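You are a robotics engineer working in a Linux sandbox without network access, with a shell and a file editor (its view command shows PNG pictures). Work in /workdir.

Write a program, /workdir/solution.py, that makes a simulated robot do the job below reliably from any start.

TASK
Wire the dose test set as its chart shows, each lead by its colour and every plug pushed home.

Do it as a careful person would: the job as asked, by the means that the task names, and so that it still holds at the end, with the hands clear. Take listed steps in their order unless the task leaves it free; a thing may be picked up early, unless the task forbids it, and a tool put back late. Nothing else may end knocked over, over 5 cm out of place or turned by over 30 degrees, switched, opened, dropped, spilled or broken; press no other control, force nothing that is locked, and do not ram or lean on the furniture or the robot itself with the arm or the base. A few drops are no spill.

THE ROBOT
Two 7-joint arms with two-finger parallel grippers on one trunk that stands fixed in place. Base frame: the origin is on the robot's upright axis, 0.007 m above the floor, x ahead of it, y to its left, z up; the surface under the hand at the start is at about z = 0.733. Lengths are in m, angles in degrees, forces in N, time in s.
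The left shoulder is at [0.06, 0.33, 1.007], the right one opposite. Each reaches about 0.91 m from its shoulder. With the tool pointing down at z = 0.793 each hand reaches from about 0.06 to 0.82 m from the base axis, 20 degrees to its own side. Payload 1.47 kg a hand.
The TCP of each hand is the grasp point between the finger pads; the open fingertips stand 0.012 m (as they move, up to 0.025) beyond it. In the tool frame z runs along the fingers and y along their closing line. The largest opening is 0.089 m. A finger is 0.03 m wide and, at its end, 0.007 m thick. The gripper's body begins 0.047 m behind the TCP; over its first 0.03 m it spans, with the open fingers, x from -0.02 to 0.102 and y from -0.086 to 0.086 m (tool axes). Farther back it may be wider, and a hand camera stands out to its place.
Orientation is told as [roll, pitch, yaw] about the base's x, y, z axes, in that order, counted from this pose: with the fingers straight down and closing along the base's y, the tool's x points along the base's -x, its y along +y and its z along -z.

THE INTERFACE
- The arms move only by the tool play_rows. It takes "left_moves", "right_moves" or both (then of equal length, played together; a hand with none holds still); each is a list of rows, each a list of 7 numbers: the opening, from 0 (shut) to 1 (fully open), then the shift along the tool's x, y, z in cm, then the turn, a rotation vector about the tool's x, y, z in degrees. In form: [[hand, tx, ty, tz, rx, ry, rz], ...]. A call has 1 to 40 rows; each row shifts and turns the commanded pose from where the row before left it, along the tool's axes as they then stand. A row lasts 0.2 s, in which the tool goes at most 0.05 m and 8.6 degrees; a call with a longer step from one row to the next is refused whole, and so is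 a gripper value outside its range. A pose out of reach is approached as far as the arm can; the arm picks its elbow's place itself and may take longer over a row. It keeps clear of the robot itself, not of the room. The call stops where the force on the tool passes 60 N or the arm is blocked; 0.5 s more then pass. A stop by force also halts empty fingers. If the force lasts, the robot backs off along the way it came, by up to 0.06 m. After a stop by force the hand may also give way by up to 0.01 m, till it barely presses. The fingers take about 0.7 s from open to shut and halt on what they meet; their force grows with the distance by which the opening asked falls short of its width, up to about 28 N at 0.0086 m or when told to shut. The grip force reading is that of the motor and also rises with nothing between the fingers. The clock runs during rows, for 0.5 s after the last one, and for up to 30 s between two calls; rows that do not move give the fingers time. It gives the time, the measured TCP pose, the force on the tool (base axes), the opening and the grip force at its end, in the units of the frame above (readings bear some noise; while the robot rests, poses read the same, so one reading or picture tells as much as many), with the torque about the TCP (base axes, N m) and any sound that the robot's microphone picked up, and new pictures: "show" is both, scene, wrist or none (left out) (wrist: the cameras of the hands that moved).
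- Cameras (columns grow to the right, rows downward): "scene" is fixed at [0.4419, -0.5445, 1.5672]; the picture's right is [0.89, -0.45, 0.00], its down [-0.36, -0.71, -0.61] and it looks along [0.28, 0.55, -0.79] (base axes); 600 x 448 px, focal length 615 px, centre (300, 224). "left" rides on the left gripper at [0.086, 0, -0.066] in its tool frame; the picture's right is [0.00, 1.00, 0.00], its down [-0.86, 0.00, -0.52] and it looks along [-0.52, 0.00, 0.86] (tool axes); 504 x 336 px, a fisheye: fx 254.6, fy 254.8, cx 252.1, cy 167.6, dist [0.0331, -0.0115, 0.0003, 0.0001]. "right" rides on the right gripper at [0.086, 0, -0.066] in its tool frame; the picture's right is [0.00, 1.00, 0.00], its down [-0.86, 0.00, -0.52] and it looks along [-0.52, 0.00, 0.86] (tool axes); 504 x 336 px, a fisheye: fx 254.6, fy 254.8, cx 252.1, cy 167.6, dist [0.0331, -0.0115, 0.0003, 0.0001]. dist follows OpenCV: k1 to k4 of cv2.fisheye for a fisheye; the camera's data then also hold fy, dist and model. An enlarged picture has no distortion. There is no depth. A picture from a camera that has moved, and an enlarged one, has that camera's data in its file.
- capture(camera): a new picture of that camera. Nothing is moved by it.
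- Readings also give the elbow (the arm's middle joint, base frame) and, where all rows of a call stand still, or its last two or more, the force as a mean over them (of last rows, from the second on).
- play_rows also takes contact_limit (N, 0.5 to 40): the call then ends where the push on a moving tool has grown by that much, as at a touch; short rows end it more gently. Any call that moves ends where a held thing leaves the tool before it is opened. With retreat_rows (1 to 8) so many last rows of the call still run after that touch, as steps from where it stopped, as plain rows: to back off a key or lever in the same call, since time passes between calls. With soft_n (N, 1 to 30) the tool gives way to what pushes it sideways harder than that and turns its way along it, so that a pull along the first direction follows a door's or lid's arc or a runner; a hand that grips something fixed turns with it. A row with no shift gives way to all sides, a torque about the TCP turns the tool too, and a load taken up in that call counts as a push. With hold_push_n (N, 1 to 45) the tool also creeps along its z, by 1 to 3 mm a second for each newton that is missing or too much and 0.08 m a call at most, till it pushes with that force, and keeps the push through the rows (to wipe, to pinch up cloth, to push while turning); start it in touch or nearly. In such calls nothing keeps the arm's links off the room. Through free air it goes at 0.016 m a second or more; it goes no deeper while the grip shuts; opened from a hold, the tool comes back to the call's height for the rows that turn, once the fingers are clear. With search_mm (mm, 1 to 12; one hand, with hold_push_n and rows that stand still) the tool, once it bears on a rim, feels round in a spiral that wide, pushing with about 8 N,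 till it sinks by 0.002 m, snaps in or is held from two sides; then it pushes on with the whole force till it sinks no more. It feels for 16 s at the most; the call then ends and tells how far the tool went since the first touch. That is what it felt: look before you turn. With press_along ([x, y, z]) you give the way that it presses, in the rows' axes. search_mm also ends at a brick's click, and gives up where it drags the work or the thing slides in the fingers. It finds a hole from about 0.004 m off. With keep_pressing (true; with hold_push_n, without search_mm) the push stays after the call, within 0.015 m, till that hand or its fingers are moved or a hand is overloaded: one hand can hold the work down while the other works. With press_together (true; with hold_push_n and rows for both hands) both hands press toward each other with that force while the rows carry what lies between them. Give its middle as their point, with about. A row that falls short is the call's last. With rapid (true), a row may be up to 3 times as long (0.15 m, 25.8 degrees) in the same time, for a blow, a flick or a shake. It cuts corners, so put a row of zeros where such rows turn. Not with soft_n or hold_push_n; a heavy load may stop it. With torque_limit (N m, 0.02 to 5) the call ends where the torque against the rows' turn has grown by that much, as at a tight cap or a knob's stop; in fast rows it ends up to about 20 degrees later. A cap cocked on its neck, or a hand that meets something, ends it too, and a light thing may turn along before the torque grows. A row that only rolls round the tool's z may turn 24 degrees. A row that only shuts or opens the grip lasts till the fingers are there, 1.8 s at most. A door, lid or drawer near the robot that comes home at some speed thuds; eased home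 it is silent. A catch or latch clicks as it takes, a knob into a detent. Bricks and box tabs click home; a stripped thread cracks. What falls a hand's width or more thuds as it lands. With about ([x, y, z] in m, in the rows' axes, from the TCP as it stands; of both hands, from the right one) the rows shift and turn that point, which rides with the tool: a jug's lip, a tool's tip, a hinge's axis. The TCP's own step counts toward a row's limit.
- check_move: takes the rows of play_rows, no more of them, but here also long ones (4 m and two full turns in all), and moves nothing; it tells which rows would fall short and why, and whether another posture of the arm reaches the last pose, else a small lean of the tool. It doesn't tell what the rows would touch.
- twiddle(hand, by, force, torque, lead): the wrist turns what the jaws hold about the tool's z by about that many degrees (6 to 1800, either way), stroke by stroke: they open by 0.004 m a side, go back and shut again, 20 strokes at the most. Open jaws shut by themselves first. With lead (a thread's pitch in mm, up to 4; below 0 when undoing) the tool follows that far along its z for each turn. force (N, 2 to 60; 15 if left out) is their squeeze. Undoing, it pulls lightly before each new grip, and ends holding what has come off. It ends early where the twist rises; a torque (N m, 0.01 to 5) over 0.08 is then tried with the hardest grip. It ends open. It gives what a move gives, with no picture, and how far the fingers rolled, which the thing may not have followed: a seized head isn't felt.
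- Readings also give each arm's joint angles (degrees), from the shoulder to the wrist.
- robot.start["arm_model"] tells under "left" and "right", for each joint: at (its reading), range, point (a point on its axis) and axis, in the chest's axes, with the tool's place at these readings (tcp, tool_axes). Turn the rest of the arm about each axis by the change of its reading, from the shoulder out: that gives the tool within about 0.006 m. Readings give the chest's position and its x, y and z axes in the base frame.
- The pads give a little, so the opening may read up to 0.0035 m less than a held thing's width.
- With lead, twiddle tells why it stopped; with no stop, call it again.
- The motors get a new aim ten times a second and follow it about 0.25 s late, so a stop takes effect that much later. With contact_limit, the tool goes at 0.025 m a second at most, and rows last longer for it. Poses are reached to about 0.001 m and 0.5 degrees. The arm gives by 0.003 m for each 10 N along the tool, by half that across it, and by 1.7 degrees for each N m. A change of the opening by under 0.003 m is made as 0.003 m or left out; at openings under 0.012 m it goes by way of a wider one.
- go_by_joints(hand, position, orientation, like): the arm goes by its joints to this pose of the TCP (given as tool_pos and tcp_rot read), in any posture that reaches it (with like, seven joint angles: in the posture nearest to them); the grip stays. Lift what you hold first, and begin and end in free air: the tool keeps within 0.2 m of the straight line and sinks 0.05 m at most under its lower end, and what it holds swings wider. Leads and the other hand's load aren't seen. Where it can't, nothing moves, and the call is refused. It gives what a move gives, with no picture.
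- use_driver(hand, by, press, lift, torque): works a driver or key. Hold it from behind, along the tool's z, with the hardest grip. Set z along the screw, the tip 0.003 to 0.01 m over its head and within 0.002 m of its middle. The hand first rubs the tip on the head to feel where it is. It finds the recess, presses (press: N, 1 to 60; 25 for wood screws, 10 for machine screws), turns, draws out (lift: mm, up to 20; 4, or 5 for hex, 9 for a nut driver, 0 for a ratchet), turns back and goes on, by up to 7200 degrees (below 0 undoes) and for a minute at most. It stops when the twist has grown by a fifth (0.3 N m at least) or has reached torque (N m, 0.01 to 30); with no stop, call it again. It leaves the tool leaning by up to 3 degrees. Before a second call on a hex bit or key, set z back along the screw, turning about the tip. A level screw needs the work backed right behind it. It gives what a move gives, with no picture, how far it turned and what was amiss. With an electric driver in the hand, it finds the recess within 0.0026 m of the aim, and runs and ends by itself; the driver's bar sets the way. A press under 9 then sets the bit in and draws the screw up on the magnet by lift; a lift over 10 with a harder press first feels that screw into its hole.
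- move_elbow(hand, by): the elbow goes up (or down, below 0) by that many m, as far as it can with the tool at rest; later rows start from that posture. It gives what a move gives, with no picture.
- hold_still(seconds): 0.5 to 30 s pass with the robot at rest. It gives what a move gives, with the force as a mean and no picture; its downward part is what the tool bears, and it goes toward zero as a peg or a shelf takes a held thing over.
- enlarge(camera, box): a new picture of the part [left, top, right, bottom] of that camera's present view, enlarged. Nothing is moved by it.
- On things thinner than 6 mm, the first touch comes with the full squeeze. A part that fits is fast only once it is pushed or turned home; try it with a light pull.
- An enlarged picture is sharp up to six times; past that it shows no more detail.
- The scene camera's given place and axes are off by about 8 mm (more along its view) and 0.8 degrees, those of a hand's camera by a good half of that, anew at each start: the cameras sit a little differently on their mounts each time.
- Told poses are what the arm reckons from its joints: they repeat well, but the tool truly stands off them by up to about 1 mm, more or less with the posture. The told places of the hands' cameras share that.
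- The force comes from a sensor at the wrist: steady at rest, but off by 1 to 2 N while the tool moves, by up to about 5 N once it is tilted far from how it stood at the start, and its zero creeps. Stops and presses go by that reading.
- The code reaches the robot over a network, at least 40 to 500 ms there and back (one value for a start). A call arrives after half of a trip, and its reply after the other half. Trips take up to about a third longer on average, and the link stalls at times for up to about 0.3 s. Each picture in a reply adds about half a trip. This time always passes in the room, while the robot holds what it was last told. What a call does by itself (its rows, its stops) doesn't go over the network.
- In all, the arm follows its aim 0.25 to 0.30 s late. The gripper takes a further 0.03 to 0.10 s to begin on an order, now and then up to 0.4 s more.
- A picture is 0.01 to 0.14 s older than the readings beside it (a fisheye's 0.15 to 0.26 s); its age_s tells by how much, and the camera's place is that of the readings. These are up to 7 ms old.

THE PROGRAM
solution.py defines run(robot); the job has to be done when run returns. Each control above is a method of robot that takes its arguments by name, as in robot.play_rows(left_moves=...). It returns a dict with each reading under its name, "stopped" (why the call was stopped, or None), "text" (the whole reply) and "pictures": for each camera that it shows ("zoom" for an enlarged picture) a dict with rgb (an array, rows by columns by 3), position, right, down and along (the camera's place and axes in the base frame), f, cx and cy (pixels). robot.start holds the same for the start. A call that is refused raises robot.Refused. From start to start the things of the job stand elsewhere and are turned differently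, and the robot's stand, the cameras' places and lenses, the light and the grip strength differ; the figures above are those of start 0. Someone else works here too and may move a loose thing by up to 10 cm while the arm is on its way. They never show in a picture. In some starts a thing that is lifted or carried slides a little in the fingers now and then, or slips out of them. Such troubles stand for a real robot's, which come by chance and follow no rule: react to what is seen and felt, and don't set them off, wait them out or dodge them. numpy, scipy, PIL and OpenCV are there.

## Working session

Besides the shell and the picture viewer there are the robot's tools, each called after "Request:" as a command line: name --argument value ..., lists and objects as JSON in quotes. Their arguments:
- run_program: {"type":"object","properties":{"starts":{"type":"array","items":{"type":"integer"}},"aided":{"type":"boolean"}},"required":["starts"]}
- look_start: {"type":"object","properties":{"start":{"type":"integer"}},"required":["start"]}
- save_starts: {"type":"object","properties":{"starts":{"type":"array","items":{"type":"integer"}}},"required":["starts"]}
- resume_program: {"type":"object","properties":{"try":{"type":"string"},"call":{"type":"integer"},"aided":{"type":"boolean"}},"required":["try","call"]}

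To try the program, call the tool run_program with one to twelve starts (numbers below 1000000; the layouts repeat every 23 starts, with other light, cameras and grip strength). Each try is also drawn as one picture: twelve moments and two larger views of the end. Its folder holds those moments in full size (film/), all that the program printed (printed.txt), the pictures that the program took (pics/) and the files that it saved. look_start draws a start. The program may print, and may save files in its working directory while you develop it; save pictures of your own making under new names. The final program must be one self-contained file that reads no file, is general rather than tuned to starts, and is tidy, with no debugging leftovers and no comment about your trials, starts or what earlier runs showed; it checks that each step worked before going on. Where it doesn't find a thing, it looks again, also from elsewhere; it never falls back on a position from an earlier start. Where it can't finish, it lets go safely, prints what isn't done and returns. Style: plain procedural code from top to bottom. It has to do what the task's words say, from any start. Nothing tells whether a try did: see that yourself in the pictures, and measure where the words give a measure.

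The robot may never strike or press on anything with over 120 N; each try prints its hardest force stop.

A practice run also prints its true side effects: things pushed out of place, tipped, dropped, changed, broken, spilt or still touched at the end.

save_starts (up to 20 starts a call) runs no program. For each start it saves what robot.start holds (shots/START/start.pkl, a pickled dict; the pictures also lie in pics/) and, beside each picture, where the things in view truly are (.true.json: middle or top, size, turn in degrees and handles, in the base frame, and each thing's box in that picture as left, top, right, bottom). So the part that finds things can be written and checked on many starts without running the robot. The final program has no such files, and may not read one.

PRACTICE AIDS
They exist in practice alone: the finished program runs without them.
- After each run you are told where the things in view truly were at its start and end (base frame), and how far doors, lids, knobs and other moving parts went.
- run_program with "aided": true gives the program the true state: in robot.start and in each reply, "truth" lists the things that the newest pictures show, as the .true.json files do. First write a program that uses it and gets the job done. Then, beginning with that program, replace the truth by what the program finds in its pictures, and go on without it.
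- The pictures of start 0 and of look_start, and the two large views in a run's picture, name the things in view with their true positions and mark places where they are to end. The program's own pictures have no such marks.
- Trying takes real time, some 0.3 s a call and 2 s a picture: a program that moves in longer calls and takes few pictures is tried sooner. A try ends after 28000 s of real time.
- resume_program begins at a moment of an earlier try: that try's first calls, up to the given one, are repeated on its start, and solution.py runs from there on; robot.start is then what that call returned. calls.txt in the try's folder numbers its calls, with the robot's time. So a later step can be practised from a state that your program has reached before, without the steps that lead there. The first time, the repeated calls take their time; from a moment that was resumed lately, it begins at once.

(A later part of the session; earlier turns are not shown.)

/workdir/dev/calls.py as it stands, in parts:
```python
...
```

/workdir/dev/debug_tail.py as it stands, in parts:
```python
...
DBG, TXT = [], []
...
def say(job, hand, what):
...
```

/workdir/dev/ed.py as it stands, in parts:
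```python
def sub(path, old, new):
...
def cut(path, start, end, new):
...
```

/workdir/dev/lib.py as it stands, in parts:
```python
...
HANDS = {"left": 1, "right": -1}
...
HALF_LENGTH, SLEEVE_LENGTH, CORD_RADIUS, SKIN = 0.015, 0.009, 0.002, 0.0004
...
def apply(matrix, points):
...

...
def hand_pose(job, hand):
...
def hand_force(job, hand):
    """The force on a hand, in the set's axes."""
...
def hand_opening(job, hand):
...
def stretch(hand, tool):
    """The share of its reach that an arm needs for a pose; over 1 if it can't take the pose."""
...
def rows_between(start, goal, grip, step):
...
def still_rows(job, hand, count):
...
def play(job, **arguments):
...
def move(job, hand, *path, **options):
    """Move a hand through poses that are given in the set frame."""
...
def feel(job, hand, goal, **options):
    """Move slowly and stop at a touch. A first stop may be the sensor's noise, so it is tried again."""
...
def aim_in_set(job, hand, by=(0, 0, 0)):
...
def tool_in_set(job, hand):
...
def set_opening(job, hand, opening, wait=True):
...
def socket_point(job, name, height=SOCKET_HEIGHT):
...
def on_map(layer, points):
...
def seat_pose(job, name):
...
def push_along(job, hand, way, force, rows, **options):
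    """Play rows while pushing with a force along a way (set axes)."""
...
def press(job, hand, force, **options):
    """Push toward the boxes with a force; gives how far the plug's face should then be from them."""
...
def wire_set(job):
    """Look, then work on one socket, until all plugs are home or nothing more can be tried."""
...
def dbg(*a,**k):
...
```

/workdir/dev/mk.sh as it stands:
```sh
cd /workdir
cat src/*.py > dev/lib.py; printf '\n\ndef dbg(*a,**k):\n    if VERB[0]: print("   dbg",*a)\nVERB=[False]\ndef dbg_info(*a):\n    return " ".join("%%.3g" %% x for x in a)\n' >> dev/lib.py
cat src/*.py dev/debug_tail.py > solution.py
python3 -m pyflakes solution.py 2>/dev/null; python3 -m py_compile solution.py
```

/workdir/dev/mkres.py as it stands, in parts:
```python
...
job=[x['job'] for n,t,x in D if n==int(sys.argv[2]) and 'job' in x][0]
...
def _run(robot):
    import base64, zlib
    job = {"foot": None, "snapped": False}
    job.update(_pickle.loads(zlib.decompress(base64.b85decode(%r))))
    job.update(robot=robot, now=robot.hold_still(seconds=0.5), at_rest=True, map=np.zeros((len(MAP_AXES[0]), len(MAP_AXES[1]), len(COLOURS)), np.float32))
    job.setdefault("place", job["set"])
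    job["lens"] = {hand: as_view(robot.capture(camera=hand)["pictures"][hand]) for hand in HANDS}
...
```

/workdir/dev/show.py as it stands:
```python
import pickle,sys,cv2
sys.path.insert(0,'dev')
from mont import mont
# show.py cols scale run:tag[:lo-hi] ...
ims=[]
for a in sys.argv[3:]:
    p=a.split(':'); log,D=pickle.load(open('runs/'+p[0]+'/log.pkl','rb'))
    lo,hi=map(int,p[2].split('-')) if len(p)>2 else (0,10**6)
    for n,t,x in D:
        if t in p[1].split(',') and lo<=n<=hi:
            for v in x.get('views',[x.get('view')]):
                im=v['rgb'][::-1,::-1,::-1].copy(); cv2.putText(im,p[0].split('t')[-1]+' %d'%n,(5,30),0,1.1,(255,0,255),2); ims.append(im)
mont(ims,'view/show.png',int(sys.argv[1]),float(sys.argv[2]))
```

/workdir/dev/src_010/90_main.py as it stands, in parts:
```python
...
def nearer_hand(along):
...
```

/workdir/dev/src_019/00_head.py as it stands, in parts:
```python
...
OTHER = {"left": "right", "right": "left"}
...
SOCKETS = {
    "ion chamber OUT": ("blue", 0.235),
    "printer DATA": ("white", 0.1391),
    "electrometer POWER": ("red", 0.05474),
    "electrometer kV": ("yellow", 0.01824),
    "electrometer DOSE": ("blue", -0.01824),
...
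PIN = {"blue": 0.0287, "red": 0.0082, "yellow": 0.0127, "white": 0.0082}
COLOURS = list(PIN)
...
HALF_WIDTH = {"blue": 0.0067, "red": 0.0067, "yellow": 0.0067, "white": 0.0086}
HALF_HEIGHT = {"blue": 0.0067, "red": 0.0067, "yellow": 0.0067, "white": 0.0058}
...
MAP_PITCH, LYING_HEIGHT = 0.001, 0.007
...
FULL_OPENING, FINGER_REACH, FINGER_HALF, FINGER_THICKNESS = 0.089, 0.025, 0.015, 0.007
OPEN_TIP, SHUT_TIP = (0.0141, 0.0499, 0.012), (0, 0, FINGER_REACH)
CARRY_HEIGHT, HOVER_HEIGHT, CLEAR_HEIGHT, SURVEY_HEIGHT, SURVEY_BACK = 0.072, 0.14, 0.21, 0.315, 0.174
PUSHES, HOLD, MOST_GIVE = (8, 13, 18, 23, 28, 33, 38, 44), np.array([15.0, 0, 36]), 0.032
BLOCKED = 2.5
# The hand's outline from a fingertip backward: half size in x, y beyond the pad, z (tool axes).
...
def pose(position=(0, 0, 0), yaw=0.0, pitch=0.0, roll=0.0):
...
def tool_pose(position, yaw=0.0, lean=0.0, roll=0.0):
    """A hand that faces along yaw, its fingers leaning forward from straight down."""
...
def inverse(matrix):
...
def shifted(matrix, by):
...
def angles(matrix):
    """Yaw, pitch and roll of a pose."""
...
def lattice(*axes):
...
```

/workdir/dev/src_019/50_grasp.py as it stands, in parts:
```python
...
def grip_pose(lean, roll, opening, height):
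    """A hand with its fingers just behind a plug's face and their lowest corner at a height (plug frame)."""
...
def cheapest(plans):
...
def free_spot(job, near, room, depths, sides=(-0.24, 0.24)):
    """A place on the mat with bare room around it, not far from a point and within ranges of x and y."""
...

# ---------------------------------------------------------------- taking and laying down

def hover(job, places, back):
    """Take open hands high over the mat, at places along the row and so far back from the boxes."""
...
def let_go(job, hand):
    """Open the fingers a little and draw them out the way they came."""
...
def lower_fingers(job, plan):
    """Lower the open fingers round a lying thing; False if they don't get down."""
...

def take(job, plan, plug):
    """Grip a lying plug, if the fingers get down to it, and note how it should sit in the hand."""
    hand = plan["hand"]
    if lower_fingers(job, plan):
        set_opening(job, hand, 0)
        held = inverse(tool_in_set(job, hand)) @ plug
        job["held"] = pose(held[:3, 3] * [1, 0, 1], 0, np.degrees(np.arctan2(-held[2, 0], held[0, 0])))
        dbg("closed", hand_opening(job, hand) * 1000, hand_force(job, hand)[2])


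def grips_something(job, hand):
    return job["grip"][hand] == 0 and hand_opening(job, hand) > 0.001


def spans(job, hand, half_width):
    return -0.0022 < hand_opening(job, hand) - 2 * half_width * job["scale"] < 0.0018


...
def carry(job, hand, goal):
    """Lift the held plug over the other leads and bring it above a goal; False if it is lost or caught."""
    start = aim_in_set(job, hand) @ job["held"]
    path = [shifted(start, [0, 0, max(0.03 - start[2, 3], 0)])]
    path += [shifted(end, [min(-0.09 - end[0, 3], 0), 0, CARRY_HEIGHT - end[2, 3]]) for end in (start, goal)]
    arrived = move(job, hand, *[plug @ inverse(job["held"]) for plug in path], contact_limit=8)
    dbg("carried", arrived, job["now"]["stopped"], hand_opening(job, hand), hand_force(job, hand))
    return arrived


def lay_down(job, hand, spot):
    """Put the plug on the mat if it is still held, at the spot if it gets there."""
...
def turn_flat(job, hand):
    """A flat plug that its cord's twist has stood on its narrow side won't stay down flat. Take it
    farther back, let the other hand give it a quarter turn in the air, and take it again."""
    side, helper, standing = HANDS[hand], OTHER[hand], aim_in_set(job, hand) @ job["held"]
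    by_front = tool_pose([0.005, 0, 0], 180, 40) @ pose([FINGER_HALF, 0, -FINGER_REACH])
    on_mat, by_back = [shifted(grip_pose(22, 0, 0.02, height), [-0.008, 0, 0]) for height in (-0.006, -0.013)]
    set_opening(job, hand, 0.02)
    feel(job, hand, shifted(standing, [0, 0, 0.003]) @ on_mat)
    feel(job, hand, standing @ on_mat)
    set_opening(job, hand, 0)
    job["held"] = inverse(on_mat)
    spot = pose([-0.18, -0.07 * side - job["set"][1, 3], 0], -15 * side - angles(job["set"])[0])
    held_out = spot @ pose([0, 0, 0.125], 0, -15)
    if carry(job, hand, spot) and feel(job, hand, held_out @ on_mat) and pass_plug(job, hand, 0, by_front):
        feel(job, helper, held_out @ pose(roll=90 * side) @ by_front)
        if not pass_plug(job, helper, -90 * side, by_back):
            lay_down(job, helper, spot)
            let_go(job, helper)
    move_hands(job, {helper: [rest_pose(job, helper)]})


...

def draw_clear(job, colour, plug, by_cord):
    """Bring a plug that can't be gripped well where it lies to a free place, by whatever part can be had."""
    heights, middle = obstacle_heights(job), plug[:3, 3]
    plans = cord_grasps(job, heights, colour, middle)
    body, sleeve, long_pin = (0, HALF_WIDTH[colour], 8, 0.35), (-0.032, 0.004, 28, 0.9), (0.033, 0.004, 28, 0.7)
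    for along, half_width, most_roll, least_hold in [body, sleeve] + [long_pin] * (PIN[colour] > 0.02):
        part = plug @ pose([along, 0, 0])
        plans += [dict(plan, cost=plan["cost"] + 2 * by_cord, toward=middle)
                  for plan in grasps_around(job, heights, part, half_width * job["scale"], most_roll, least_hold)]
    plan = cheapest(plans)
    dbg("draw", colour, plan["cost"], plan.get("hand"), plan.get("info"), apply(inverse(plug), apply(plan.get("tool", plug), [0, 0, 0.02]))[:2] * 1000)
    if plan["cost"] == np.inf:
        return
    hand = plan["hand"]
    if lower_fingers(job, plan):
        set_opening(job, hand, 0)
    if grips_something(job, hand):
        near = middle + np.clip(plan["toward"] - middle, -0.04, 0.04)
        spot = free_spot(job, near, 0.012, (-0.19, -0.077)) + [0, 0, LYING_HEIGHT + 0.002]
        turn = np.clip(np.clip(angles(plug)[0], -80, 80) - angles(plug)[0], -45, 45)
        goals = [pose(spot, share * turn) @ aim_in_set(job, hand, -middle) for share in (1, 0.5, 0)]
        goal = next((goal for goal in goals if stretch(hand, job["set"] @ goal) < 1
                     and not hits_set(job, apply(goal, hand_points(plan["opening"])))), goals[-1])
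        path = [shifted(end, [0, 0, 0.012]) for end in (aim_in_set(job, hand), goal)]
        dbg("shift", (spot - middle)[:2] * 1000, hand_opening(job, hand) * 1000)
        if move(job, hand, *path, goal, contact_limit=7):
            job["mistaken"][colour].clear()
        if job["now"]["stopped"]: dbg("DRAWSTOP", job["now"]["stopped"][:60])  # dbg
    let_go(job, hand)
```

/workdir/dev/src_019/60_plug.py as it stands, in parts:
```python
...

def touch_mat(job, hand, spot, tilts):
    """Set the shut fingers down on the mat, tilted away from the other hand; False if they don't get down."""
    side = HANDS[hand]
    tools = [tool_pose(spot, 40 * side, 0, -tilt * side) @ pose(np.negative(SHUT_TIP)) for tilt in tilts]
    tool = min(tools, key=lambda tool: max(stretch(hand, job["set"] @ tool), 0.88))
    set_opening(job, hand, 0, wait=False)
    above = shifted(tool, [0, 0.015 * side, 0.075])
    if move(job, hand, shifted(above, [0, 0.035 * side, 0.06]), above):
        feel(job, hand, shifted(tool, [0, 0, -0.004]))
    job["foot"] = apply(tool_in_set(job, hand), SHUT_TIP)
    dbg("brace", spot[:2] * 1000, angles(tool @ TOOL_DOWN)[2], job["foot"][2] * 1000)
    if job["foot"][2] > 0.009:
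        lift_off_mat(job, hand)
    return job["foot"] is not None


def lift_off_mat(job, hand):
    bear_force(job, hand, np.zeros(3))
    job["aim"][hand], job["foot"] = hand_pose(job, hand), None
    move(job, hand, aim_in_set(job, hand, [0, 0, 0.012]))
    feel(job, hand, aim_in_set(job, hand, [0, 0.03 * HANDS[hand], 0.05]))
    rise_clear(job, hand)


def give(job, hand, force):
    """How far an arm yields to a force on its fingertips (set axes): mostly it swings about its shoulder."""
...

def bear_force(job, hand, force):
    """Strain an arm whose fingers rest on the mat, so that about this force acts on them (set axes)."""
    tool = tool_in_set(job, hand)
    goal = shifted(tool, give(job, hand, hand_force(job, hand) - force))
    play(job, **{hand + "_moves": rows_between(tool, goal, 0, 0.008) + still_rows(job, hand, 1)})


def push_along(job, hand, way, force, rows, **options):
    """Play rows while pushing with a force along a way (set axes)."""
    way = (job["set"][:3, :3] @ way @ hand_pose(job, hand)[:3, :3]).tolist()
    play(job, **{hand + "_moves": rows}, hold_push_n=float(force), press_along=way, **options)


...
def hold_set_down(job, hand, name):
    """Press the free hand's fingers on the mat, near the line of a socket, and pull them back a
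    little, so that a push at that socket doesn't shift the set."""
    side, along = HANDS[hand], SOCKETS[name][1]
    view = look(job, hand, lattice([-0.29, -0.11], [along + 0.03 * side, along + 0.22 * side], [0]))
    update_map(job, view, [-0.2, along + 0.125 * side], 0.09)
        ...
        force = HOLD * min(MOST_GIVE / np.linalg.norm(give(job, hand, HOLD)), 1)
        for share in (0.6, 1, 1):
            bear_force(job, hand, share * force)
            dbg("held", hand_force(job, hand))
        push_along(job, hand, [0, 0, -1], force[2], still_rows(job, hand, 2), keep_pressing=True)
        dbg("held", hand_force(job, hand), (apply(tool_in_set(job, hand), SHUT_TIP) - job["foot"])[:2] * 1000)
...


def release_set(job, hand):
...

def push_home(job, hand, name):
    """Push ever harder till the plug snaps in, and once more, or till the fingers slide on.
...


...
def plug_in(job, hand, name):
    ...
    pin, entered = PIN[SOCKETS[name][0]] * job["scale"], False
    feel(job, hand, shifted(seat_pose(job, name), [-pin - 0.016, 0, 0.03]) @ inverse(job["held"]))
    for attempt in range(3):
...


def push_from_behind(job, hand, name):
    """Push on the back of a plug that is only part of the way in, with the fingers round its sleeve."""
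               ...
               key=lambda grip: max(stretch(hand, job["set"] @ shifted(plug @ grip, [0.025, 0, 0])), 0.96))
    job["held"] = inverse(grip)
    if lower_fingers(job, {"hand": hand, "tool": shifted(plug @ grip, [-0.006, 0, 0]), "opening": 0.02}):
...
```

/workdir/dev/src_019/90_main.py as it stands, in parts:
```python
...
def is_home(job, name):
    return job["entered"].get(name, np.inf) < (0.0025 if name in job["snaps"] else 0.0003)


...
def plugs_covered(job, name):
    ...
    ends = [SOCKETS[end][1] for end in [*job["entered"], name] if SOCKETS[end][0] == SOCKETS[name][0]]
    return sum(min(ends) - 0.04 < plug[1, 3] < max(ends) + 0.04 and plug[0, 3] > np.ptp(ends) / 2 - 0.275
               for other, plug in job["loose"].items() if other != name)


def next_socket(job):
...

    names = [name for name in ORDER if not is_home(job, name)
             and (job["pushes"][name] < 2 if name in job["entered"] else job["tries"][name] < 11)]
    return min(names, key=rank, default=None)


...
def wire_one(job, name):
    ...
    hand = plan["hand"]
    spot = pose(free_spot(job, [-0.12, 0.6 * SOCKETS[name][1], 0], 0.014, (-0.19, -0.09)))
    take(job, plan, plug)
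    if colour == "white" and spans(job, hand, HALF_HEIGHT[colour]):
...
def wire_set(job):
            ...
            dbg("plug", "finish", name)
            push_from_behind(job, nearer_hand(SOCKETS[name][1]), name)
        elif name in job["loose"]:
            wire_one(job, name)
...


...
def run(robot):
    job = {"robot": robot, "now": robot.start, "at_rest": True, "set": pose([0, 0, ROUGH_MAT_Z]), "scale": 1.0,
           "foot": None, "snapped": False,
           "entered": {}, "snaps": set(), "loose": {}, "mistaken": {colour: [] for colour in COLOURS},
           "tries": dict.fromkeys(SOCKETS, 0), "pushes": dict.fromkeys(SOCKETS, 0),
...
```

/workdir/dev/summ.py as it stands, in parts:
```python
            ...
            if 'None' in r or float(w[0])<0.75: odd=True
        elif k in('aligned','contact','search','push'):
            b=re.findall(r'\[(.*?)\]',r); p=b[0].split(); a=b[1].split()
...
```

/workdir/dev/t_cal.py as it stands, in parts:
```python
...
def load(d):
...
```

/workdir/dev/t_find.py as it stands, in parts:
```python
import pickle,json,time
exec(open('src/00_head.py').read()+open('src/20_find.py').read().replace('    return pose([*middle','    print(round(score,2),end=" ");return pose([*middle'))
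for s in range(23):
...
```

View /workdir/view/show.png

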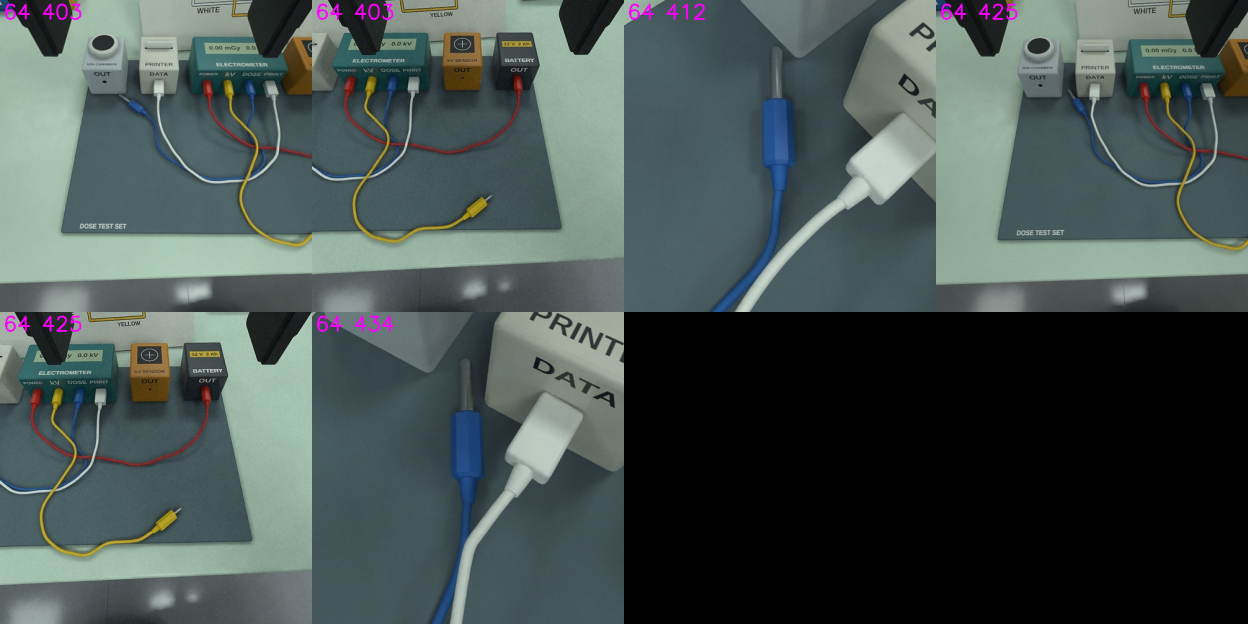

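```bash
cd /workdir && grep -E "^\[(19[6-9]|20[0-8])\]" runs/019_start64/debug.txt | cut -c1-120; grep -E "^\[(36[6-9]|37[0-3])\]" runs/018_start32/debug.txt | cut -c1-120; cat > /tmp/x.py <<'E'
    hand = "right" if hand_opening(job, "right") > 0.01 else "left"
    name = "electrometer PRINT" if hand == "right" else "printer DATA"
    job["seat"] = seat_pose(job, name); job["snapped"] = False
    job["aim"] = {h: hand_pose(job, h) for h in HANDS}
    say(job, hand, "start")
    face = apply(job["held"], [HALF_LENGTH, 0, 0])
    for axis in job["held"][:3, :3].T:
        turns = [sign * 1.5 * axis for sign in (1, 1, -1, -1, -1, -1, 1, 1)]
        push_along(job, hand, [1, 0, 0], 13, [[0, 0, 0, 0, *turn.tolist()] for turn in turns], about=face.tolist(), soft_n=2)
        say(job, hand, "wiggle")
    for force in (18, 23, 28):
        press(job, hand, force, soft_n=2)
    press(job, hand, 1, soft_n=2)
    print("\n".join(TXT))
E
python3 dev/mkres.py 019_start64 196 /tmp/x.py
```

```text
[196] inhand 1.084 [ 0.3  0.5 -1. ] -0.432 [1.8 0. ]
[197] aligned [-12.9  -0.    0.1] [0.  0.2 0. ] [-0.1 -0.4 -0.3] None 
[199] push 8 [-6.3  1.   0.9] [ 0.1  1.4 -0.1] [-5.   0.9 -1.1] None 
[200] push 13 [-6.1  0.7  1.2] [-0.   1.8 -0.2] [-12.6  -0.3   1.6] None 
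[201] push 18 [-6.   0.7  1.3] [-0.   2.3 -0.2] [-18.   -1.1   1.3] None 
[202] push 23 [-6.1  0.7  1.4] [ 0.1  2.6 -0.2] [-21.4  -0.6   1.3] None 
[203] push 28 [-5.9  0.8  1.5] [ 0.2  3.2 -0.3] [-27.3  -1.7   0.9] None 
[204] push 33 [-5.5  2.8  1.6] [ 0.4  3.9 -0.1] [-34.3  -1.6   2.1] None 
[205] push 38 [-4.2  4.3  1.9] [0.6 4.4 0.1] [-37.7  -0.6   0.4] None 
[206] push 44 [-3.1  7.5  2.3] [1.  5.1 0.4] [-43.2   0.6  -0.2] None 
[207] push 1 [-3.5  5.4  0.5] [1.6 0.6 0.4] [-4.7  2.7 -6.2] None 
[366] inhand 1.043 [ 0.1  0.5 -1. ] 1.778 [ 0.4 -0.1]
[367] aligned [-12.8  -0.    0.2] [-0.1  0.   0.1] [ 0.1  0.2 -1. ] None 
[369] push 8 [-5.  -0.1 -0.1] [-0.3  0.6  0.1] [-8.6  1.1 -0.2] None 
[370] push 13 [-5.1 -0.1  0.3] [-0.5  1.2  0.1] [-13.3   1.6   1.3] None 
[371] push 18 [-4.9  0.1  0.5] [-0.7  1.6  0.1] [-17.7   1.3   1.1] None 
[372] push 23 [-4.9  0.1  0.6] [-0.7  2.  -0. ] [-21.    0.2  -0.9] None 
[373] push 28 [-4.8  0.1  0.7] [-0.7  2.5 -0. ] [-27.6   0.5  -0.6] None 
dict_keys(['at_rest', 'set', 'scale', 'foot', 'snapped', 'entered', 'snaps', 'loose', 'mistaken', 'tries', 'pushes', 'aim', 'posture', 'grip', 'mount', 'skew', 'felt', 'labels', 'place', 'held', 'seat'])
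```

Request:
resume_program --try "019_start64" --call 201 --aided true

```text
start 64: the program ran to its end; ended at 466 s after 10 calls; force stops 0; side effects: dose board is still touched; dose white lead b is still touched; picture: runs/020_start64/film.png
truly, at the start (base frame, m): blue test lead middle [0.623, -0.005, 0.753]; blue plug middle [0.686, 0.181, 0.757], turned -19.0 degrees; blue plug middle [0.593, -0.179, 0.757], turned 120.0 degrees; red test lead middle [0.593, -0.002, 0.755]; red plug middle [0.641, 0.209, 0.757], turned -1.0 degrees; red plug middle [0.545, -0.213, 0.757], turned 171.0 degrees; white test lead middle [0.548, 0.037, 0.752]; white plug middle [0.614, 0.241, 0.756], turned -33.0 degrees; white plug middle [0.504, -0.177, 0.756], turned 172.0 degrees; yellow test lead middle [0.471, 0.054, 0.753]; yellow plug middle [0.532, 0.243, 0.757], turned -20.0 degrees; yellow plug middle [0.452, -0.144, 0.757], turned -155.0 degrees; dose test set middle [0.616, -0.003, 0.791], turned -99.0 degrees
truly, at the end (base frame, m): blue test lead middle [0.582, 0.054, 0.759]; blue plug middle [0.693, 0.18, 0.757], turned -43.0 degrees; blue plug middle [0.682, -0.033, 0.792], turned -99.0 degrees; red test lead middle [0.549, -0.058, 0.762]; red plug middle [0.684, 0.043, 0.791], turned -99.0 degrees; red plug middle [0.543, -0.258, 0.757], turned -175.0 degrees; white test lead middle [0.562, 0.044, 0.761]; white plug middle [0.665, -0.068, 0.79], turned -99.0 degrees; yellow test lead middle [0.471, 0.053, 0.752]; yellow plug middle [0.452, -0.145, 0.757], turned -154.0 degrees; dose test set middle [0.616, -0.003, 0.791], turned -99.0 degrees; wiring chart middle [0.927, -0.07, 0.875], turned -92.0 degrees
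[3] start [-4.6  0.3  2.3] [ 0.1  2.7 -0.2] [-18.   -1.2   1.3] None 
[4] wiggle [-3.1  0.   1.5] [ 0.5  0.4 -0.4] [-13.    0.7  -1.9] None 
[5] wiggle [-1.9 -0.2  1.7] [ 0.3  1.  -0.6] [-11.3   1.2  -7.9] None 
[6] wiggle [-1.6 -0.2  0.3] [ 0.3 -2.8 -0.8] [-13.5   0.   -3.2] None 
[7] push 18 [-1.1  0.   0.4] [ 0.3 -2.7 -0.9] [-16.9  -1.5  -1.1] None 
[8] push 23 [2.1 0.2 0.6] [ 0.4 -2.5 -0.8] [-19.8  -0.9  -0.9] snap 
[9] push 28 [2.3 0.2 1. ] [ 0.3 -1.1 -1. ] [-25.5  -0.6  -0.4] None 
[10] push 1 [2.3 0.5 0.2] [ 0.2 -3.8 -0.3] [-5.3  0.4 -2. ] None 
not done: ['ion chamber OUT', 'printer DATA', 'electrometer kV', 'electrometer PRINT', 'kV sensor OUT', 'battery OUT']
```

```bash
cd /workdir && python3 - <<'E'
import sys; sys.path.insert(0,'dev')
from ed import *
sub('60_plug.py','''    if move(job, hand, shifted(above, [0, 0.035 * side, 0.06]), above):
        feel(job, hand, shifted(tool, [0, 0, -0.004]))
''','''    if move(job, hand, shifted(above, [0, 0.035 * side, 0.06]), above):
        soften_arm(job, hand)
        if feel(job, hand, shifted(tool, [0, 0.003 * side, 0.018])):
            feel(job, hand, shifted(tool, [0, 0, -0.004]), step=0.0016)
''')
sub('60_plug.py','''def touch_mat(job''','''def soften_arm(job, hand):
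    """Lower the elbow of a tightly folded arm: with the elbow on top it is too stiff to press evenly."""
    robot = job["robot"]
    if job["now"][hand + "_joint angles"][3] > FOLDED:
        with suppress(robot.Refused):
            job["now"] = robot.move_elbow(hand=hand, by=-0.035)
        dbg("ELBOW", hand, job["now"][hand + "_joint angles"], job["now"][hand + "_elbow"])


def touch_mat(job''')
sub('00_head.py','BLOCKED = 2.5','BLOCKED, FOLDED = 2.5, 153')
sub('60_plug.py','''    bear_force(job, hand, np.zeros(3))
''','''    strain_arm(job, hand, -hand_force(job, hand))
''')
cut('60_plug.py','def bear_force','def push_along','''def strain_arm(job, hand, more):
    """Strain an arm whose fingers rest on the mat, so that about this much more force acts on them."""
    tool = tool_in_set(job, hand)
    goal = shifted(tool, -give(job, hand, more))
    play(job, **{hand + "_moves": rows_between(tool, goal, 0, 0.008) + still_rows(job, hand, 1)})


def bear_force(job, hand, force):
    """Bring the force on fingers that rest on the mat up to this one (set axes), in careful steps."""
    for _ in range(8):
        missing = force - hand_force(job, hand)
        if np.linalg.norm(missing) < 6 and abs(missing[2]) < 3:
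            return
        strain_arm(job, hand, missing * min(0.6, 12 / np.linalg.norm(missing)))
        dbg("held", hand_force(job, hand))


''')
sub('60_plug.py','''        for share in (0.6, 1, 1):
            bear_force(job, hand, share * force)
            dbg("held", hand_force(job, hand))
''','''        bear_force(job, hand, force)
''')
E
cat > /tmp/x.py <<'E'
    job["aim"] = {h: hand_pose(job, h) for h in HANDS}; job["foot"] = None
    hold_set_down(job, "right", "electrometer kV")
    for _ in range(4):
        job["now"] = robot.hold_still(seconds=1); dbg("still", hand_force(job, "right"), job["now"]["right_joint angles"], job["now"]["right_elbow"])
    release_set(job, "right")
    print("\n".join(TXT))
E
python3 dev/mkres.py 019_start68 431 /tmp/x.py >/dev/null
```

```text
(no output)
```

Request:
resume_program --try "019_start68" --call 419 --aided true

```text
start 68: the program ran to its end; ended at 1004 s after 26 calls; force stops 0; side effects: dose yellow lead a is still touched; picture: runs/021_start68/film.png
truly, at the start (base frame, m): blue test lead middle [0.538, -0.15, 0.748]; blue plug middle [0.581, 0.068, 0.75], turned -15.0 degrees; blue plug middle [0.569, -0.353, 0.75], turned -142.0 degrees; red test lead middle [0.516, -0.134, 0.746]; red plug middle [0.507, 0.059, 0.75], turned -24.0 degrees; red plug middle [0.501, -0.331, 0.75], turned -178.0 degrees; white test lead middle [0.438, -0.129, 0.746]; white plug middle [0.454, 0.08, 0.749], turned -19.0 degrees; white plug middle [0.474, -0.323, 0.749], turned 166.0 degrees; yellow test lead middle [0.38, -0.12, 0.744]; yellow plug middle [0.43, 0.085, 0.75], turned -3.0 degrees; yellow plug middle [0.376, -0.327, 0.75], turned -176.0 degrees; dose test set middle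 [0.544, -0.142, 0.784], turned -94.0 degrees; wiring chart middle [0.841, -0.104, 0.862], turned -98.0 degrees
truly, at the end (base frame, m): blue test lead middle [0.534, -0.056, 0.767]; blue plug middle [0.628, 0.096, 0.785], turned -93.0 degrees; blue plug middle [0.612, -0.165, 0.785], turned -93.0 degrees; red test lead middle [0.528, -0.216, 0.762]; red plug middle [0.606, -0.09, 0.784], turned -92.0 degrees; red plug middle [0.588, -0.387, 0.784], turned -95.0 degrees; white test lead middle [0.458, -0.113, 0.754]; white plug middle [0.453, 0.079, 0.749], turned -21.0 degrees; white plug middle [0.599, -0.202, 0.784], turned -94.0 degrees; yellow test lead middle [0.474, -0.21, 0.76]; yellow plug middle [0.577, -0.127, 0.774], turned -93.0 degrees; yellow plug middle [0.596, -0.289, 0.785], turned -93.0 degrees; dose test set middle [0.544, -0.142, 0.784], turned -94.0 degrees; wiring chart middle [0.841, -0.104, 0.862], turned -98.0 degrees
[6] ELBOW right [73.8, -36.3, -69.0, 162.6, -54.7, 25.1, -83.0] [0.0633, -0.496, 1.254]
[9] brace [-221.   -45.2] 20.0 1.342
[10] held [-10.8 -10.2  50.1]
[11] held [-6.1 -8.1 42.9]
[12] held [ 2.6 -4.3 30.1]
[13] held [-1.1 -6.4 50.3]
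[14] held [ 5.6 -1.6 33.2]
[15] held [ 9.7  0.8 28.7]
[16] held [ 9.6 -1.2 39.2]
[17] held [11.8 -2.5 37. ]
[18] held [12.2 -1.6 35.1] [-0.1 -0.2]
[19] still [12.  -1.5 35. ] [139.8, -8.5, -134.1, 165.1, -43.0, -11.4, -87.7] [0.145, -0.3521, 1.291]
[20] still [11.9 -1.7 35.2] [139.7, -8.5, -134.0, 165.1, -43.0, -11.4, -87.7] [0.145, -0.3521, 1.291]
[21] still [12.1 -1.2 35.7] [139.7, -8.5, -134.0, 165.1, -43.0, -11.4, -87.6] [0.145, -0.353, 1.2911]
[22] still [11.8 -1.7 35.8] [139.7, -8.5, -134.0, 165.1, -43.1, -11.4, -87.6] [0.145, -0.353, 1.2911]
not done: ['printer DATA', 'electrometer kV']
```

```bash
cd /workdir && python3 - <<'E'
import sys; sys.path.insert(0,'dev')
from ed import *
cut('60_plug.py','def soften_arm','def touch_mat','')
sub('60_plug.py','        soften_arm(job, hand)\n','')
sub('00_head.py','BLOCKED, FOLDED = 2.5, 153','BLOCKED, HOME_GAP = 2.5, 0.0025')
cut('60_plug.py','def bear_force','def push_along','''def bear_force(job, hand, force):
    """Bring the force on fingers that rest on the mat to this one (set axes), in careful
    steps, for a folded arm can be several times stiffer than a stretched one."""
    stiffness = 1.0
    for most in [5] + 8 * [14]:
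        before = hand_force(job, hand)
        missing = force - before
        if np.linalg.norm(missing) < 7 and abs(missing[2]) < 3:
            return
        more = missing * min(0.8, most / np.linalg.norm(missing)) / stiffness
        strain_arm(job, hand, more)
        stiffness = max(stiffness, (np.linalg.norm(hand_force(job, hand) - before) - 2) / np.linalg.norm(more))
        dbg("held", hand_force(job, hand), stiffness)


''')
sub('60_plug.py','''def push_home(job''','''def rock_plug(job, hand):
    """Roll and tip the plug a little about its face under a light push, to free a cocked pin."""
    face = apply(job["held"], [HALF_LENGTH, 0, 0]).tolist()
    turns = [1.5 * way * axis for axis in job["held"][:3, :2].T for way in (1, 1, -1, -1, -1, -1, 1, 1)]
    rows = [[job["grip"][hand], 0, 0, 0, *turn.tolist()] for turn in turns]
    push_along(job, hand, [1, 0, 0], 13, rows, about=face, soft_n=2)
    say(job, hand, "rock")  # dbg


def push_home(job''')
sub('60_plug.py','''            break
    press(job, hand, 1, soft_n=2)''','''            break
        if force in ROCK_AFTER:
            rock_plug(job, hand)
    press(job, hand, 1, soft_n=2)''')
sub('00_head.py','''PUSHES, HOLD, MOST_GIVE = (8, 13, 18, 23, 28, 33, 38, 44), np.array([15.0, 0, 36]), 0.032
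''','''PUSHES, ROCK_AFTER = (8, 13, 18, 23, 28, 33, 38, 44), (23, 33)
HOLD, MOST_GIVE = np.array([15.0, 0, 36]), 0.032
''')
sub('00_head.py','= 0.072, 0.14, 0.21','= 0.075, 0.14, 0.21')
sub('50_grasp.py','''    path = [shifted(start, [0, 0, max(0.03 - start[2, 3], 0)])]
    path += [shifted(end, [min(-0.09 - end[0, 3], 0), 0, CARRY_HEIGHT - end[2, 3]]) for end in (start, goal)]
''','''    path = [shifted(start, [0, 0, max(0.03 - start[2, 3], 0)])]
    path += [shifted(end, [min(-0.09 - end[0, 3], 0), 0, rise])
             for end, rise in ((start, CARRY_HEIGHT - start[2, 3]), (goal, CARRY_HEIGHT))]
''')
sub('60_plug.py','[-pin - 0.016, 0, 0.03]','[-pin - 0.016, 0, CARRY_HEIGHT]')
cut('50_grasp.py','def take(job','def grips_something','''def take(job, plan, plug):
    """Grip a plug, if the fingers get down to it, and note how it should sit in the hand."""
    hand = plan["hand"]
    if lower_fingers(job, plan):
        set_opening(job, hand, 0)
        held = inverse(tool_in_set(job, hand)) @ plug
        job["held"] = pose(held[:3, 3] * [1, 0, 1], 0, np.degrees(np.arctan2(-held[2, 0], held[0, 0])))
        dbg("closed", hand_opening(job, hand) * 1000, hand_force(job, hand)[2])


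''')
sub('90_main.py','''    take(job, plan, plug)
''','''    take(job, plan, shifted(plug, [0, 0, HALF_HEIGHT[colour] - LYING_HEIGHT]))
''')
sub('50_grasp.py','''    side, helper, standing = HANDS[hand], OTHER[hand], aim_in_set(job, hand) @ job["held"]
''','''    side, helper = HANDS[hand], OTHER[hand]
    standing = aim_in_set(job, hand, [0, 0, LYING_HEIGHT - HALF_HEIGHT["white"]]) @ job["held"]
''')
sub('50_grasp.py','''def draw_clear(job''','''def snag_cost(job, colour, plan):
    """A cost for a pinch that may catch another cord, lying or hanging from its socket, or that failed before."""
    pad = lattice(np.linspace(-1, 1, 9) * FINGER_HALF, np.linspace(-0.5, 0.5, 9) * plan["opening"], [FINGER_REACH])
    others = np.delete(on_map(job["map"], apply(plan["tool"], pad[:, :, 0])), COLOURS.index(colour), -1)
    tip = apply(plan["tool"], SHUT_TIP)
    hanging = tip[0] > -0.11 and any(abs(tip - socket_point(job, name))[1] < 0.022 for name in job["entered"])
    failures = sum(np.linalg.norm(tip - failed) < 0.025 for failed in job["snags"])
    return 10 * others.max(-1).mean() + 3 * hanging + 2 * failures


def draw_clear(job''')
sub('50_grasp.py','''    plan = cheapest(plans)
    dbg("draw"''','''    plan = cheapest(dict(plan, cost=plan["cost"] + snag_cost(job, colour, plan)) for plan in plans)
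    dbg("draw"''')
sub('50_grasp.py','''    hand = plan["hand"]
    if lower_fingers(job, plan):
        set_opening(job, hand, 0)
    if grips''','''    hand = plan["hand"]
    job["snags"].append(apply(plan["tool"], SHUT_TIP))
    if lower_fingers(job, plan):
        set_opening(job, hand, 0)
    if grips''')
sub('50_grasp.py','''contact_limit=7):
            job["mistaken"][colour].clear()
''','''contact_limit=5):
            job["mistaken"][colour].clear()
            job["snags"].pop()
''')
sub('90_main.py','"foot": None, "snapped": False,\n','"foot": None, "snapped": False, "snags": [],\n')
sub('90_main.py','min(ends) - 0.04 < plug[1, 3] < max(ends) + 0.04','min(ends) - 0.06 < plug[1, 3] < max(ends) + 0.06')
sub('90_main.py','(0.0025 if name in','(HOME_GAP if name in')
sub('90_main.py','job["pushes"][name] < 2 if','job["pushes"][name] < 5 if')
sub('90_main.py','''            push_from_behind(job, nearer_hand(SOCKETS[name][1]), name)
''','''            stuck = job["pushes"][name] % 2 == 0 and job["entered"][name] > HOME_GAP
            (pull_out if stuck else push_from_behind)(job, nearer_hand(SOCKETS[name][1]), name)
''')
sub('90_main.py','''    spot = pose(free_spot(job, [-0.12, 0.6 * SOCKETS[name][1], 0], 0.014, (-0.19, -0.09)))
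''','''    spot = parking_spot(job, name)
''')
sub('50_grasp.py','''

# ---------------------------------------------------------------- taking and''','''

def parking_spot(job, name):
    return pose(free_spot(job, [-0.12, 0.6 * SOCKETS[name][1], 0], 0.014, (-0.19, -0.09)))


# ---------------------------------------------------------------- taking and''')
cut('60_plug.py','def push_from_behind','    job["held"] = inverse(grip)','''def grip_in_reach(job, hand, plug, grips):
    """The first of some grips (plug frame) with which a hand can work at a plug that is in its socket."""
    return min(grips, key=lambda grip: max(stretch(hand, job["set"] @ shifted(plug @ grip, [0.025, 0, 0])), 0.96))


def push_from_behind(job, hand, name):
    """Push on the back of a plug that is only part of the way in, with the fingers round its sleeve."""
    job["seat"] = seat_pose(job, name)
    plug, back = shifted(job["seat"], [-job["entered"][name], 0, 0]), [-HALF_LENGTH * job["scale"], 0, 0]
    edge = pose([FINGER_HALF, 0, 0.012 - FINGER_REACH])
    grip = grip_in_reach(job, hand, plug, [tool_pose(back, 0, lean) @ edge for lean in (0, 8, 16, 24)])
''')
open('src/60_plug.py','a').write('''

def pull_out(job, hand, name):
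    """Draw a plug that won't go home out of its socket, if it comes lightly, and lay it down for a fresh try."""
    colour, plug = SOCKETS[name][0], shifted(seat_pose(job, name), [-job["entered"][name], 0, 0])
    opening = 2 * (HALF_WIDTH[colour] + 0.0035)
    grips = [shifted(grip_pose(lean, 0, opening, -LYING_HEIGHT), [-0.006, 0, 0]) for lean in (8, 16, 24)]
    take(job, {"hand": hand, "tool": plug @ grip_in_reach(job, hand, plug, grips), "opening": opening}, plug)
    if grips_something(job, hand) and feel(job, hand, aim_in_set(job, hand, [-PIN[colour], 0, 0]), step=0.002):
        # Back and nose down, so that a cord that hangs on the pin slips off.
        feel(job, hand, aim_in_set(job, hand, [-0.06, 0, 0.015]) @ pose(pitch=-12))
        dbg("PULLED", angles(tool_in_set(job, hand) @ job["held"]), hand_force(job, hand))
        lay_down(job, hand, parking_spot(job, name))
    let_go(job, hand)
''')
E
sed -i "s/elif k in('aligned','contact','search','push')/elif k in('aligned','contact','search','push','rock')/; s/elif k=='held': line=re.sub(r' F\\\\\[\[^\]\]\*\\\\\]\$','',line)+' F'+r/elif k=='held': line=re.sub(r' F\\\\[[^|]*\$','',line)+' F'+r/" dev/summ.py; grep -n "k=='held'" dev/summ.py
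sed -i 's/job = {"foot": None, "snapped": False}/job = {"foot": None, "snapped": False, "snags": []}/' dev/mkres.py
python3 - <<'E'
import glob,re,pickle,numpy as np
I=pickle.load(open('dev/ih.pkl','rb'))
for c in('blue','red','yellow','white'):
    v=np.sort([x['opening']*1000-2*(8.6 if c=='white' else 6.7)*x['job']['scale'] for x in I if x['colour']==c]); print(c,v[[0,1,2,len(v)//2,-2,-1]].round(1))
n=s=0
for d in glob.glob('runs/019*'):
    log,D=pickle.load(open(d+'/log.pkl','rb'))
    for i,(a,k,r) in enumerate(log):
        if k.get('contact_limit')==6:
            n+=1
            h=[x for x in k if 'moves' in x][0][:-6]
            if r['stopped'] and r[h+'_tool_pos'][2]>0.83: s+=1; print(d[-2:],i,r['stopped'][11:17],end='; ')
print(n,s)
E
```

```text
27:        elif k=='held': line=re.sub(r' F\[[^|]*$','',line)+' F'+r
blue [-0.4 -0.2 -0.2 -0.   0.8  0.9]
red [-0.4 -0.4 -0.3 -0.2  0.2  0.4]
yellow [-2.1 -0.4 -0.4 -0.1  0.2  0.3]
white [-0.3 -0.3 -0.3  0.2  0.5  0.6]
64 536 row 2 ; 64 537 row 1 ; 63 383 row 1 ; 1444 3
```

```bash
cd /workdir && python3 - <<'E'
import sys; sys.path.insert(0,'dev')
from ed import *
sub('50_grasp.py','return -0.0022 < hand','return -0.0013 < hand')
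sub('60_plug.py','pose(pitch=-12)','pose(pitch=25)')
E
grep -E "\] survey" runs/019_start52/debug.txt | tail -2 | cut -c1-20; cat > /tmp/x.py <<'E'
    job["pushes"]["electrometer kV"] = 1
    wire_set(job)
E
n=$(grep -E "\] survey" runs/019_start52/debug.txt | tail -1 | sed -E 's/\[([0-9]+).*/\1/'); python3 dev/mkres.py 019_start52 $n /tmp/x.py >/dev/null; python3 dev/calls.py runs/019_start52 $((n-4)) $n | cut -c1-60
```

```text
[493] survey
[543] survey
539 play_rows 1062.8 {'left_moves': 7, 'right_moves': 7} ([0
540 play_rows 1063.8 {'left_moves': 2, 'right_moves': 2} ([0
541 hold_still 1064.9 {'seconds': 0.5}   ([0.613, 0.13, 0.78
542 enlarge None {'camera': 'left'}   ([0.613, 0.13, 0.782],
543 enlarge None {'camera': 'right'}   ([0.613, 0.13, 0.782]
```

Request:
resume_program --try "019_start52" --call 540 --aided true

```text
start 52: the program ran to its end; ended at 1231 s after 105 calls; force stops 0; side effects: none; picture: runs/022_start52/film.png
truly, at the start (base frame, m): blue test lead middle [0.624, 0.144, 0.744]; blue plug middle [0.606, 0.357, 0.749], turned 8.0 degrees; blue plug middle [0.677, -0.055, 0.749], turned -170.0 degrees; red test lead middle [0.584, 0.148, 0.744]; red plug middle [0.559, 0.332, 0.749], turned -35.0 degrees; red plug middle [0.581, -0.047, 0.749], turned 146.0 degrees; white test lead middle [0.526, 0.128, 0.744]; white plug middle [0.515, 0.338, 0.748], turned 4.0 degrees; white plug middle [0.531, -0.081, 0.748], turned 177.0 degrees; yellow test lead middle [0.51, 0.117, 0.744]; yellow plug middle [0.457, 0.305, 0.749], turned 50.0 degrees; yellow plug middle [0.503, -0.098, 0.749], turned -176.0 degrees
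truly, at the end (base frame, m): blue test lead middle [0.614, 0.203, 0.765]; blue plug middle [0.663, 0.375, 0.783], turned -85.0 degrees; blue plug middle [0.683, 0.117, 0.783], turned -86.0 degrees; red test lead middle [0.639, 0.055, 0.77]; red plug middle [0.667, 0.19, 0.784], turned -84.0 degrees; red plug middle [0.69, -0.105, 0.783], turned 93.0 degrees; white test lead middle [0.568, 0.153, 0.76]; white plug middle [0.66, 0.277, 0.783], turned -86.0 degrees; white plug middle [0.675, 0.078, 0.783], turned -85.0 degrees; yellow test lead middle [0.597, 0.044, 0.77]; yellow plug middle [0.67, 0.154, 0.783], turned -88.0 degrees; yellow plug middle [0.685, -0.007, 0.783], turned -85.0 degrees; dose test set middle [0.613, 0.13, 0.782], turned -86.0 degrees
not done: []
```

```bash
cd /workdir && python3 dev/summ.py -v runs/022_start52 | cut -c1-600; cat > /tmp/x.py <<'E'
    job["tries"]["kV sensor OUT"] = 11
    wire_set(job)
E
python3 dev/mkres.py 019_start64 403 /tmp/x.py >/dev/null; python3 dev/calls.py runs/019_start64 399 403 | cut -c1-40
```

```text
== 022_start52 
 |GAP kV True 3.99 [-1.3 2.] 1.13
[16] finish kV |dn -0.55 0.3 F |cl 14.1 0.6 |PULLED [-0.3 25.2 -0.4] [0.3 0.8 0.] => False True |GAP kV True 3.0 [2.1 6.7] 0.32
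[44] kV 0.85 [-116.9 16.6] -11.5 0.62 left 8 0 4 0 0.99 0 0.65 |dn 0.99 3.2 F |cl 14.4 2.8 |br [-210.9 -44.8] 20.0 1.23 F[11.5 -2.3 33.] [-0.1 -0.1] |ih 1.03 [-0.2 0.4 0.8] 0.48 [2.4 0.3] |a:-17.1(0.6,0.1) |8:-7.4 |13:-3.4 |18:-2.6 |23:-1.3 |r:-1.1 |28:-0.6 |33:-0.4 |r:0. |38:0.2 |44:0.4* |45:-0.1 |1:-0.1(0.1,-0.3) => True True |GAP kV True 2.41 [-1.3 -0.1] 0.91 real 480 cpu 10 gaps 0.4 0.4 0.2 2.4 0.4 0.0 0.4 1.0
399 play_rows 877.9 {'left_moves': 7, 'r
400 play_rows 879.1 {'left_moves': 2, 'r
401 hold_still 880.4 {'seconds': 0.5}   
402 enlarge None {'camera': 'left'}   ([
403 enlarge None {'camera': 'right'}   (
```

```bash
cd /workdir && n=$(grep "gap electrometer kV" runs/022_start52/debug.txt | tail -1 | sed -E 's/\[([0-9]+).*/\1/'); python3 dev/show.py 4 0.62 022_start52:survey:20-40 022_start52:close,inhand 022_start52:gap:$n-$n 022_start52:survey:80-105 022_start52:gap:0-16 ; python3 - <<'E'
import cv2
im=cv2.imread('view/show.png'); h=im.shape[1]//4; cv2.imwrite('view/show.png',im[:2*h])
E
```

```text
(no output)
```

View /workdir/view/show.png

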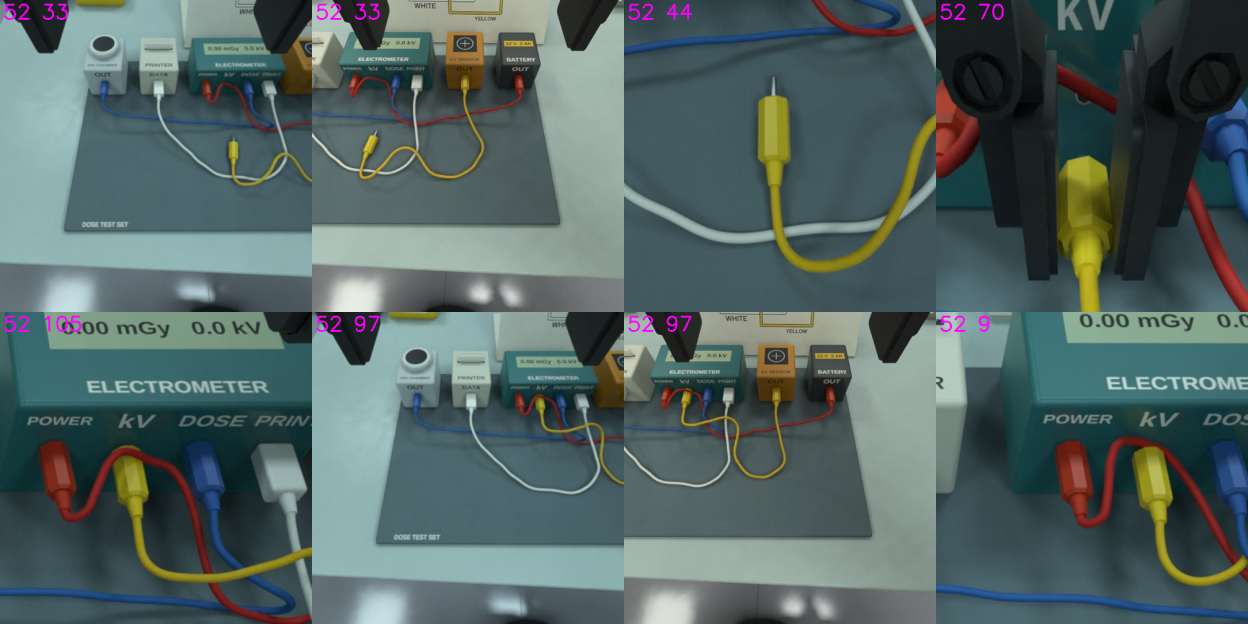

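Request:
resume_program --try "019_start64" --call 400 --aided true

```text
start 64: the program ran to its end; ended at 1049 s after 90 calls; force stops 0; side effects: none; picture: runs/023_start64/film.png
truly, at the start (base frame, m): blue test lead middle [0.623, -0.005, 0.753]; blue plug middle [0.686, 0.181, 0.757], turned -19.0 degrees; blue plug middle [0.593, -0.179, 0.757], turned 120.0 degrees; red test lead middle [0.593, -0.002, 0.755]; red plug middle [0.641, 0.209, 0.757], turned -1.0 degrees; red plug middle [0.545, -0.213, 0.757], turned 171.0 degrees; white test lead middle [0.548, 0.037, 0.752]; white plug middle [0.614, 0.241, 0.756], turned -33.0 degrees; white plug middle [0.504, -0.177, 0.756], turned 172.0 degrees; yellow test lead middle [0.471, 0.054, 0.753]; yellow plug middle [0.532, 0.243, 0.757], turned -20.0 degrees; yellow plug middle [0.452, -0.144, 0.757], turned -155.0 degrees; dose test set middle [0.616, -0.003, 0.791], turned -99.0 degrees
truly, at the end (base frame, m): blue test lead middle [0.617, 0.109, 0.77]; blue plug middle [0.737, 0.228, 0.792], turned -98.0 degrees; blue plug middle [0.697, -0.031, 0.792], turned -99.0 degrees; red test lead middle [0.593, -0.09, 0.768]; red plug middle [0.699, 0.045, 0.791], turned -98.0 degrees; red plug middle [0.651, -0.252, 0.791], turned -100.0 degrees; white test lead middle [0.603, 0.07, 0.767]; white plug middle [0.712, 0.132, 0.791], turned -101.0 degrees; white plug middle [0.68, -0.067, 0.791], turned -100.0 degrees; yellow test lead middle [0.521, -0.009, 0.761]; yellow plug middle [0.695, 0.007, 0.792], turned -99.0 degrees; yellow plug middle [0.468, -0.144, 0.757], turned -149.0 degrees; dose test set middle [0.631, -0.002, 0.791], turned -99.0 degrees
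not done: ['kV sensor OUT']
```

```bash
cd /workdir && python3 dev/summ.py -v runs/023_start64 | cut -c1-500
```

```text
== 023_start64 
[17] ion 0.85 [-31.6 186.5] 50.0 inf None None |DRAW blue 2.50 left 8 0 4 0 0.82 0 0.73 [-83.6 34.5] |dn 1.83 4.2 F |SHIFT [-53.7 -7.8] 3.3 => False False
[39] ion 0.85 [-81.1 171.] 40.0 0.96 left 8 -4 4 0 0.94 0.01 0.75 |dn 0.35 0.0 F |cl 14.8 1.6 |br [-209.9 179.8] 20.0 1.69 F[5.9 -5.4 26.7] [-0.3 -0.3] |ih 0.97 [-0.3 0.1 -0.] -0.13 [1.7 0.5] |a:-34.(0.1,0.5) |8:-10.5 |13:-8.6 |18:-6.9 |23:-2.4 |r:-0.6 |28:9.1* |1:10.2(0.5,-0.1) => True True |TRACK 12 [6.8 1.1 -1.1] 0.35 real 392 cpu 13 gaps 0.0 0.6 0.0 1.2 0.4 0.4 1.2
```

```bash
cd /workdir && python3 - <<'E'
import sys; sys.path.insert(0,'dev')
from ed import *
sub('60_plug.py','''        # Back and nose down, so that a cord that hangs on the pin slips off.
        feel(job, hand, aim_in_set(job, hand, [-0.06, 0, 0.015]) @ pose(pitch=25))
''','''        feel(job, hand, aim_in_set(job, hand, [-0.04, 0, 0]))
''')
sub('60_plug.py','np.linalg.norm(missing) < 7 and','np.linalg.norm(missing) < 5 and')
E
sh dev/mk.sh
```

```text
(no output)
```

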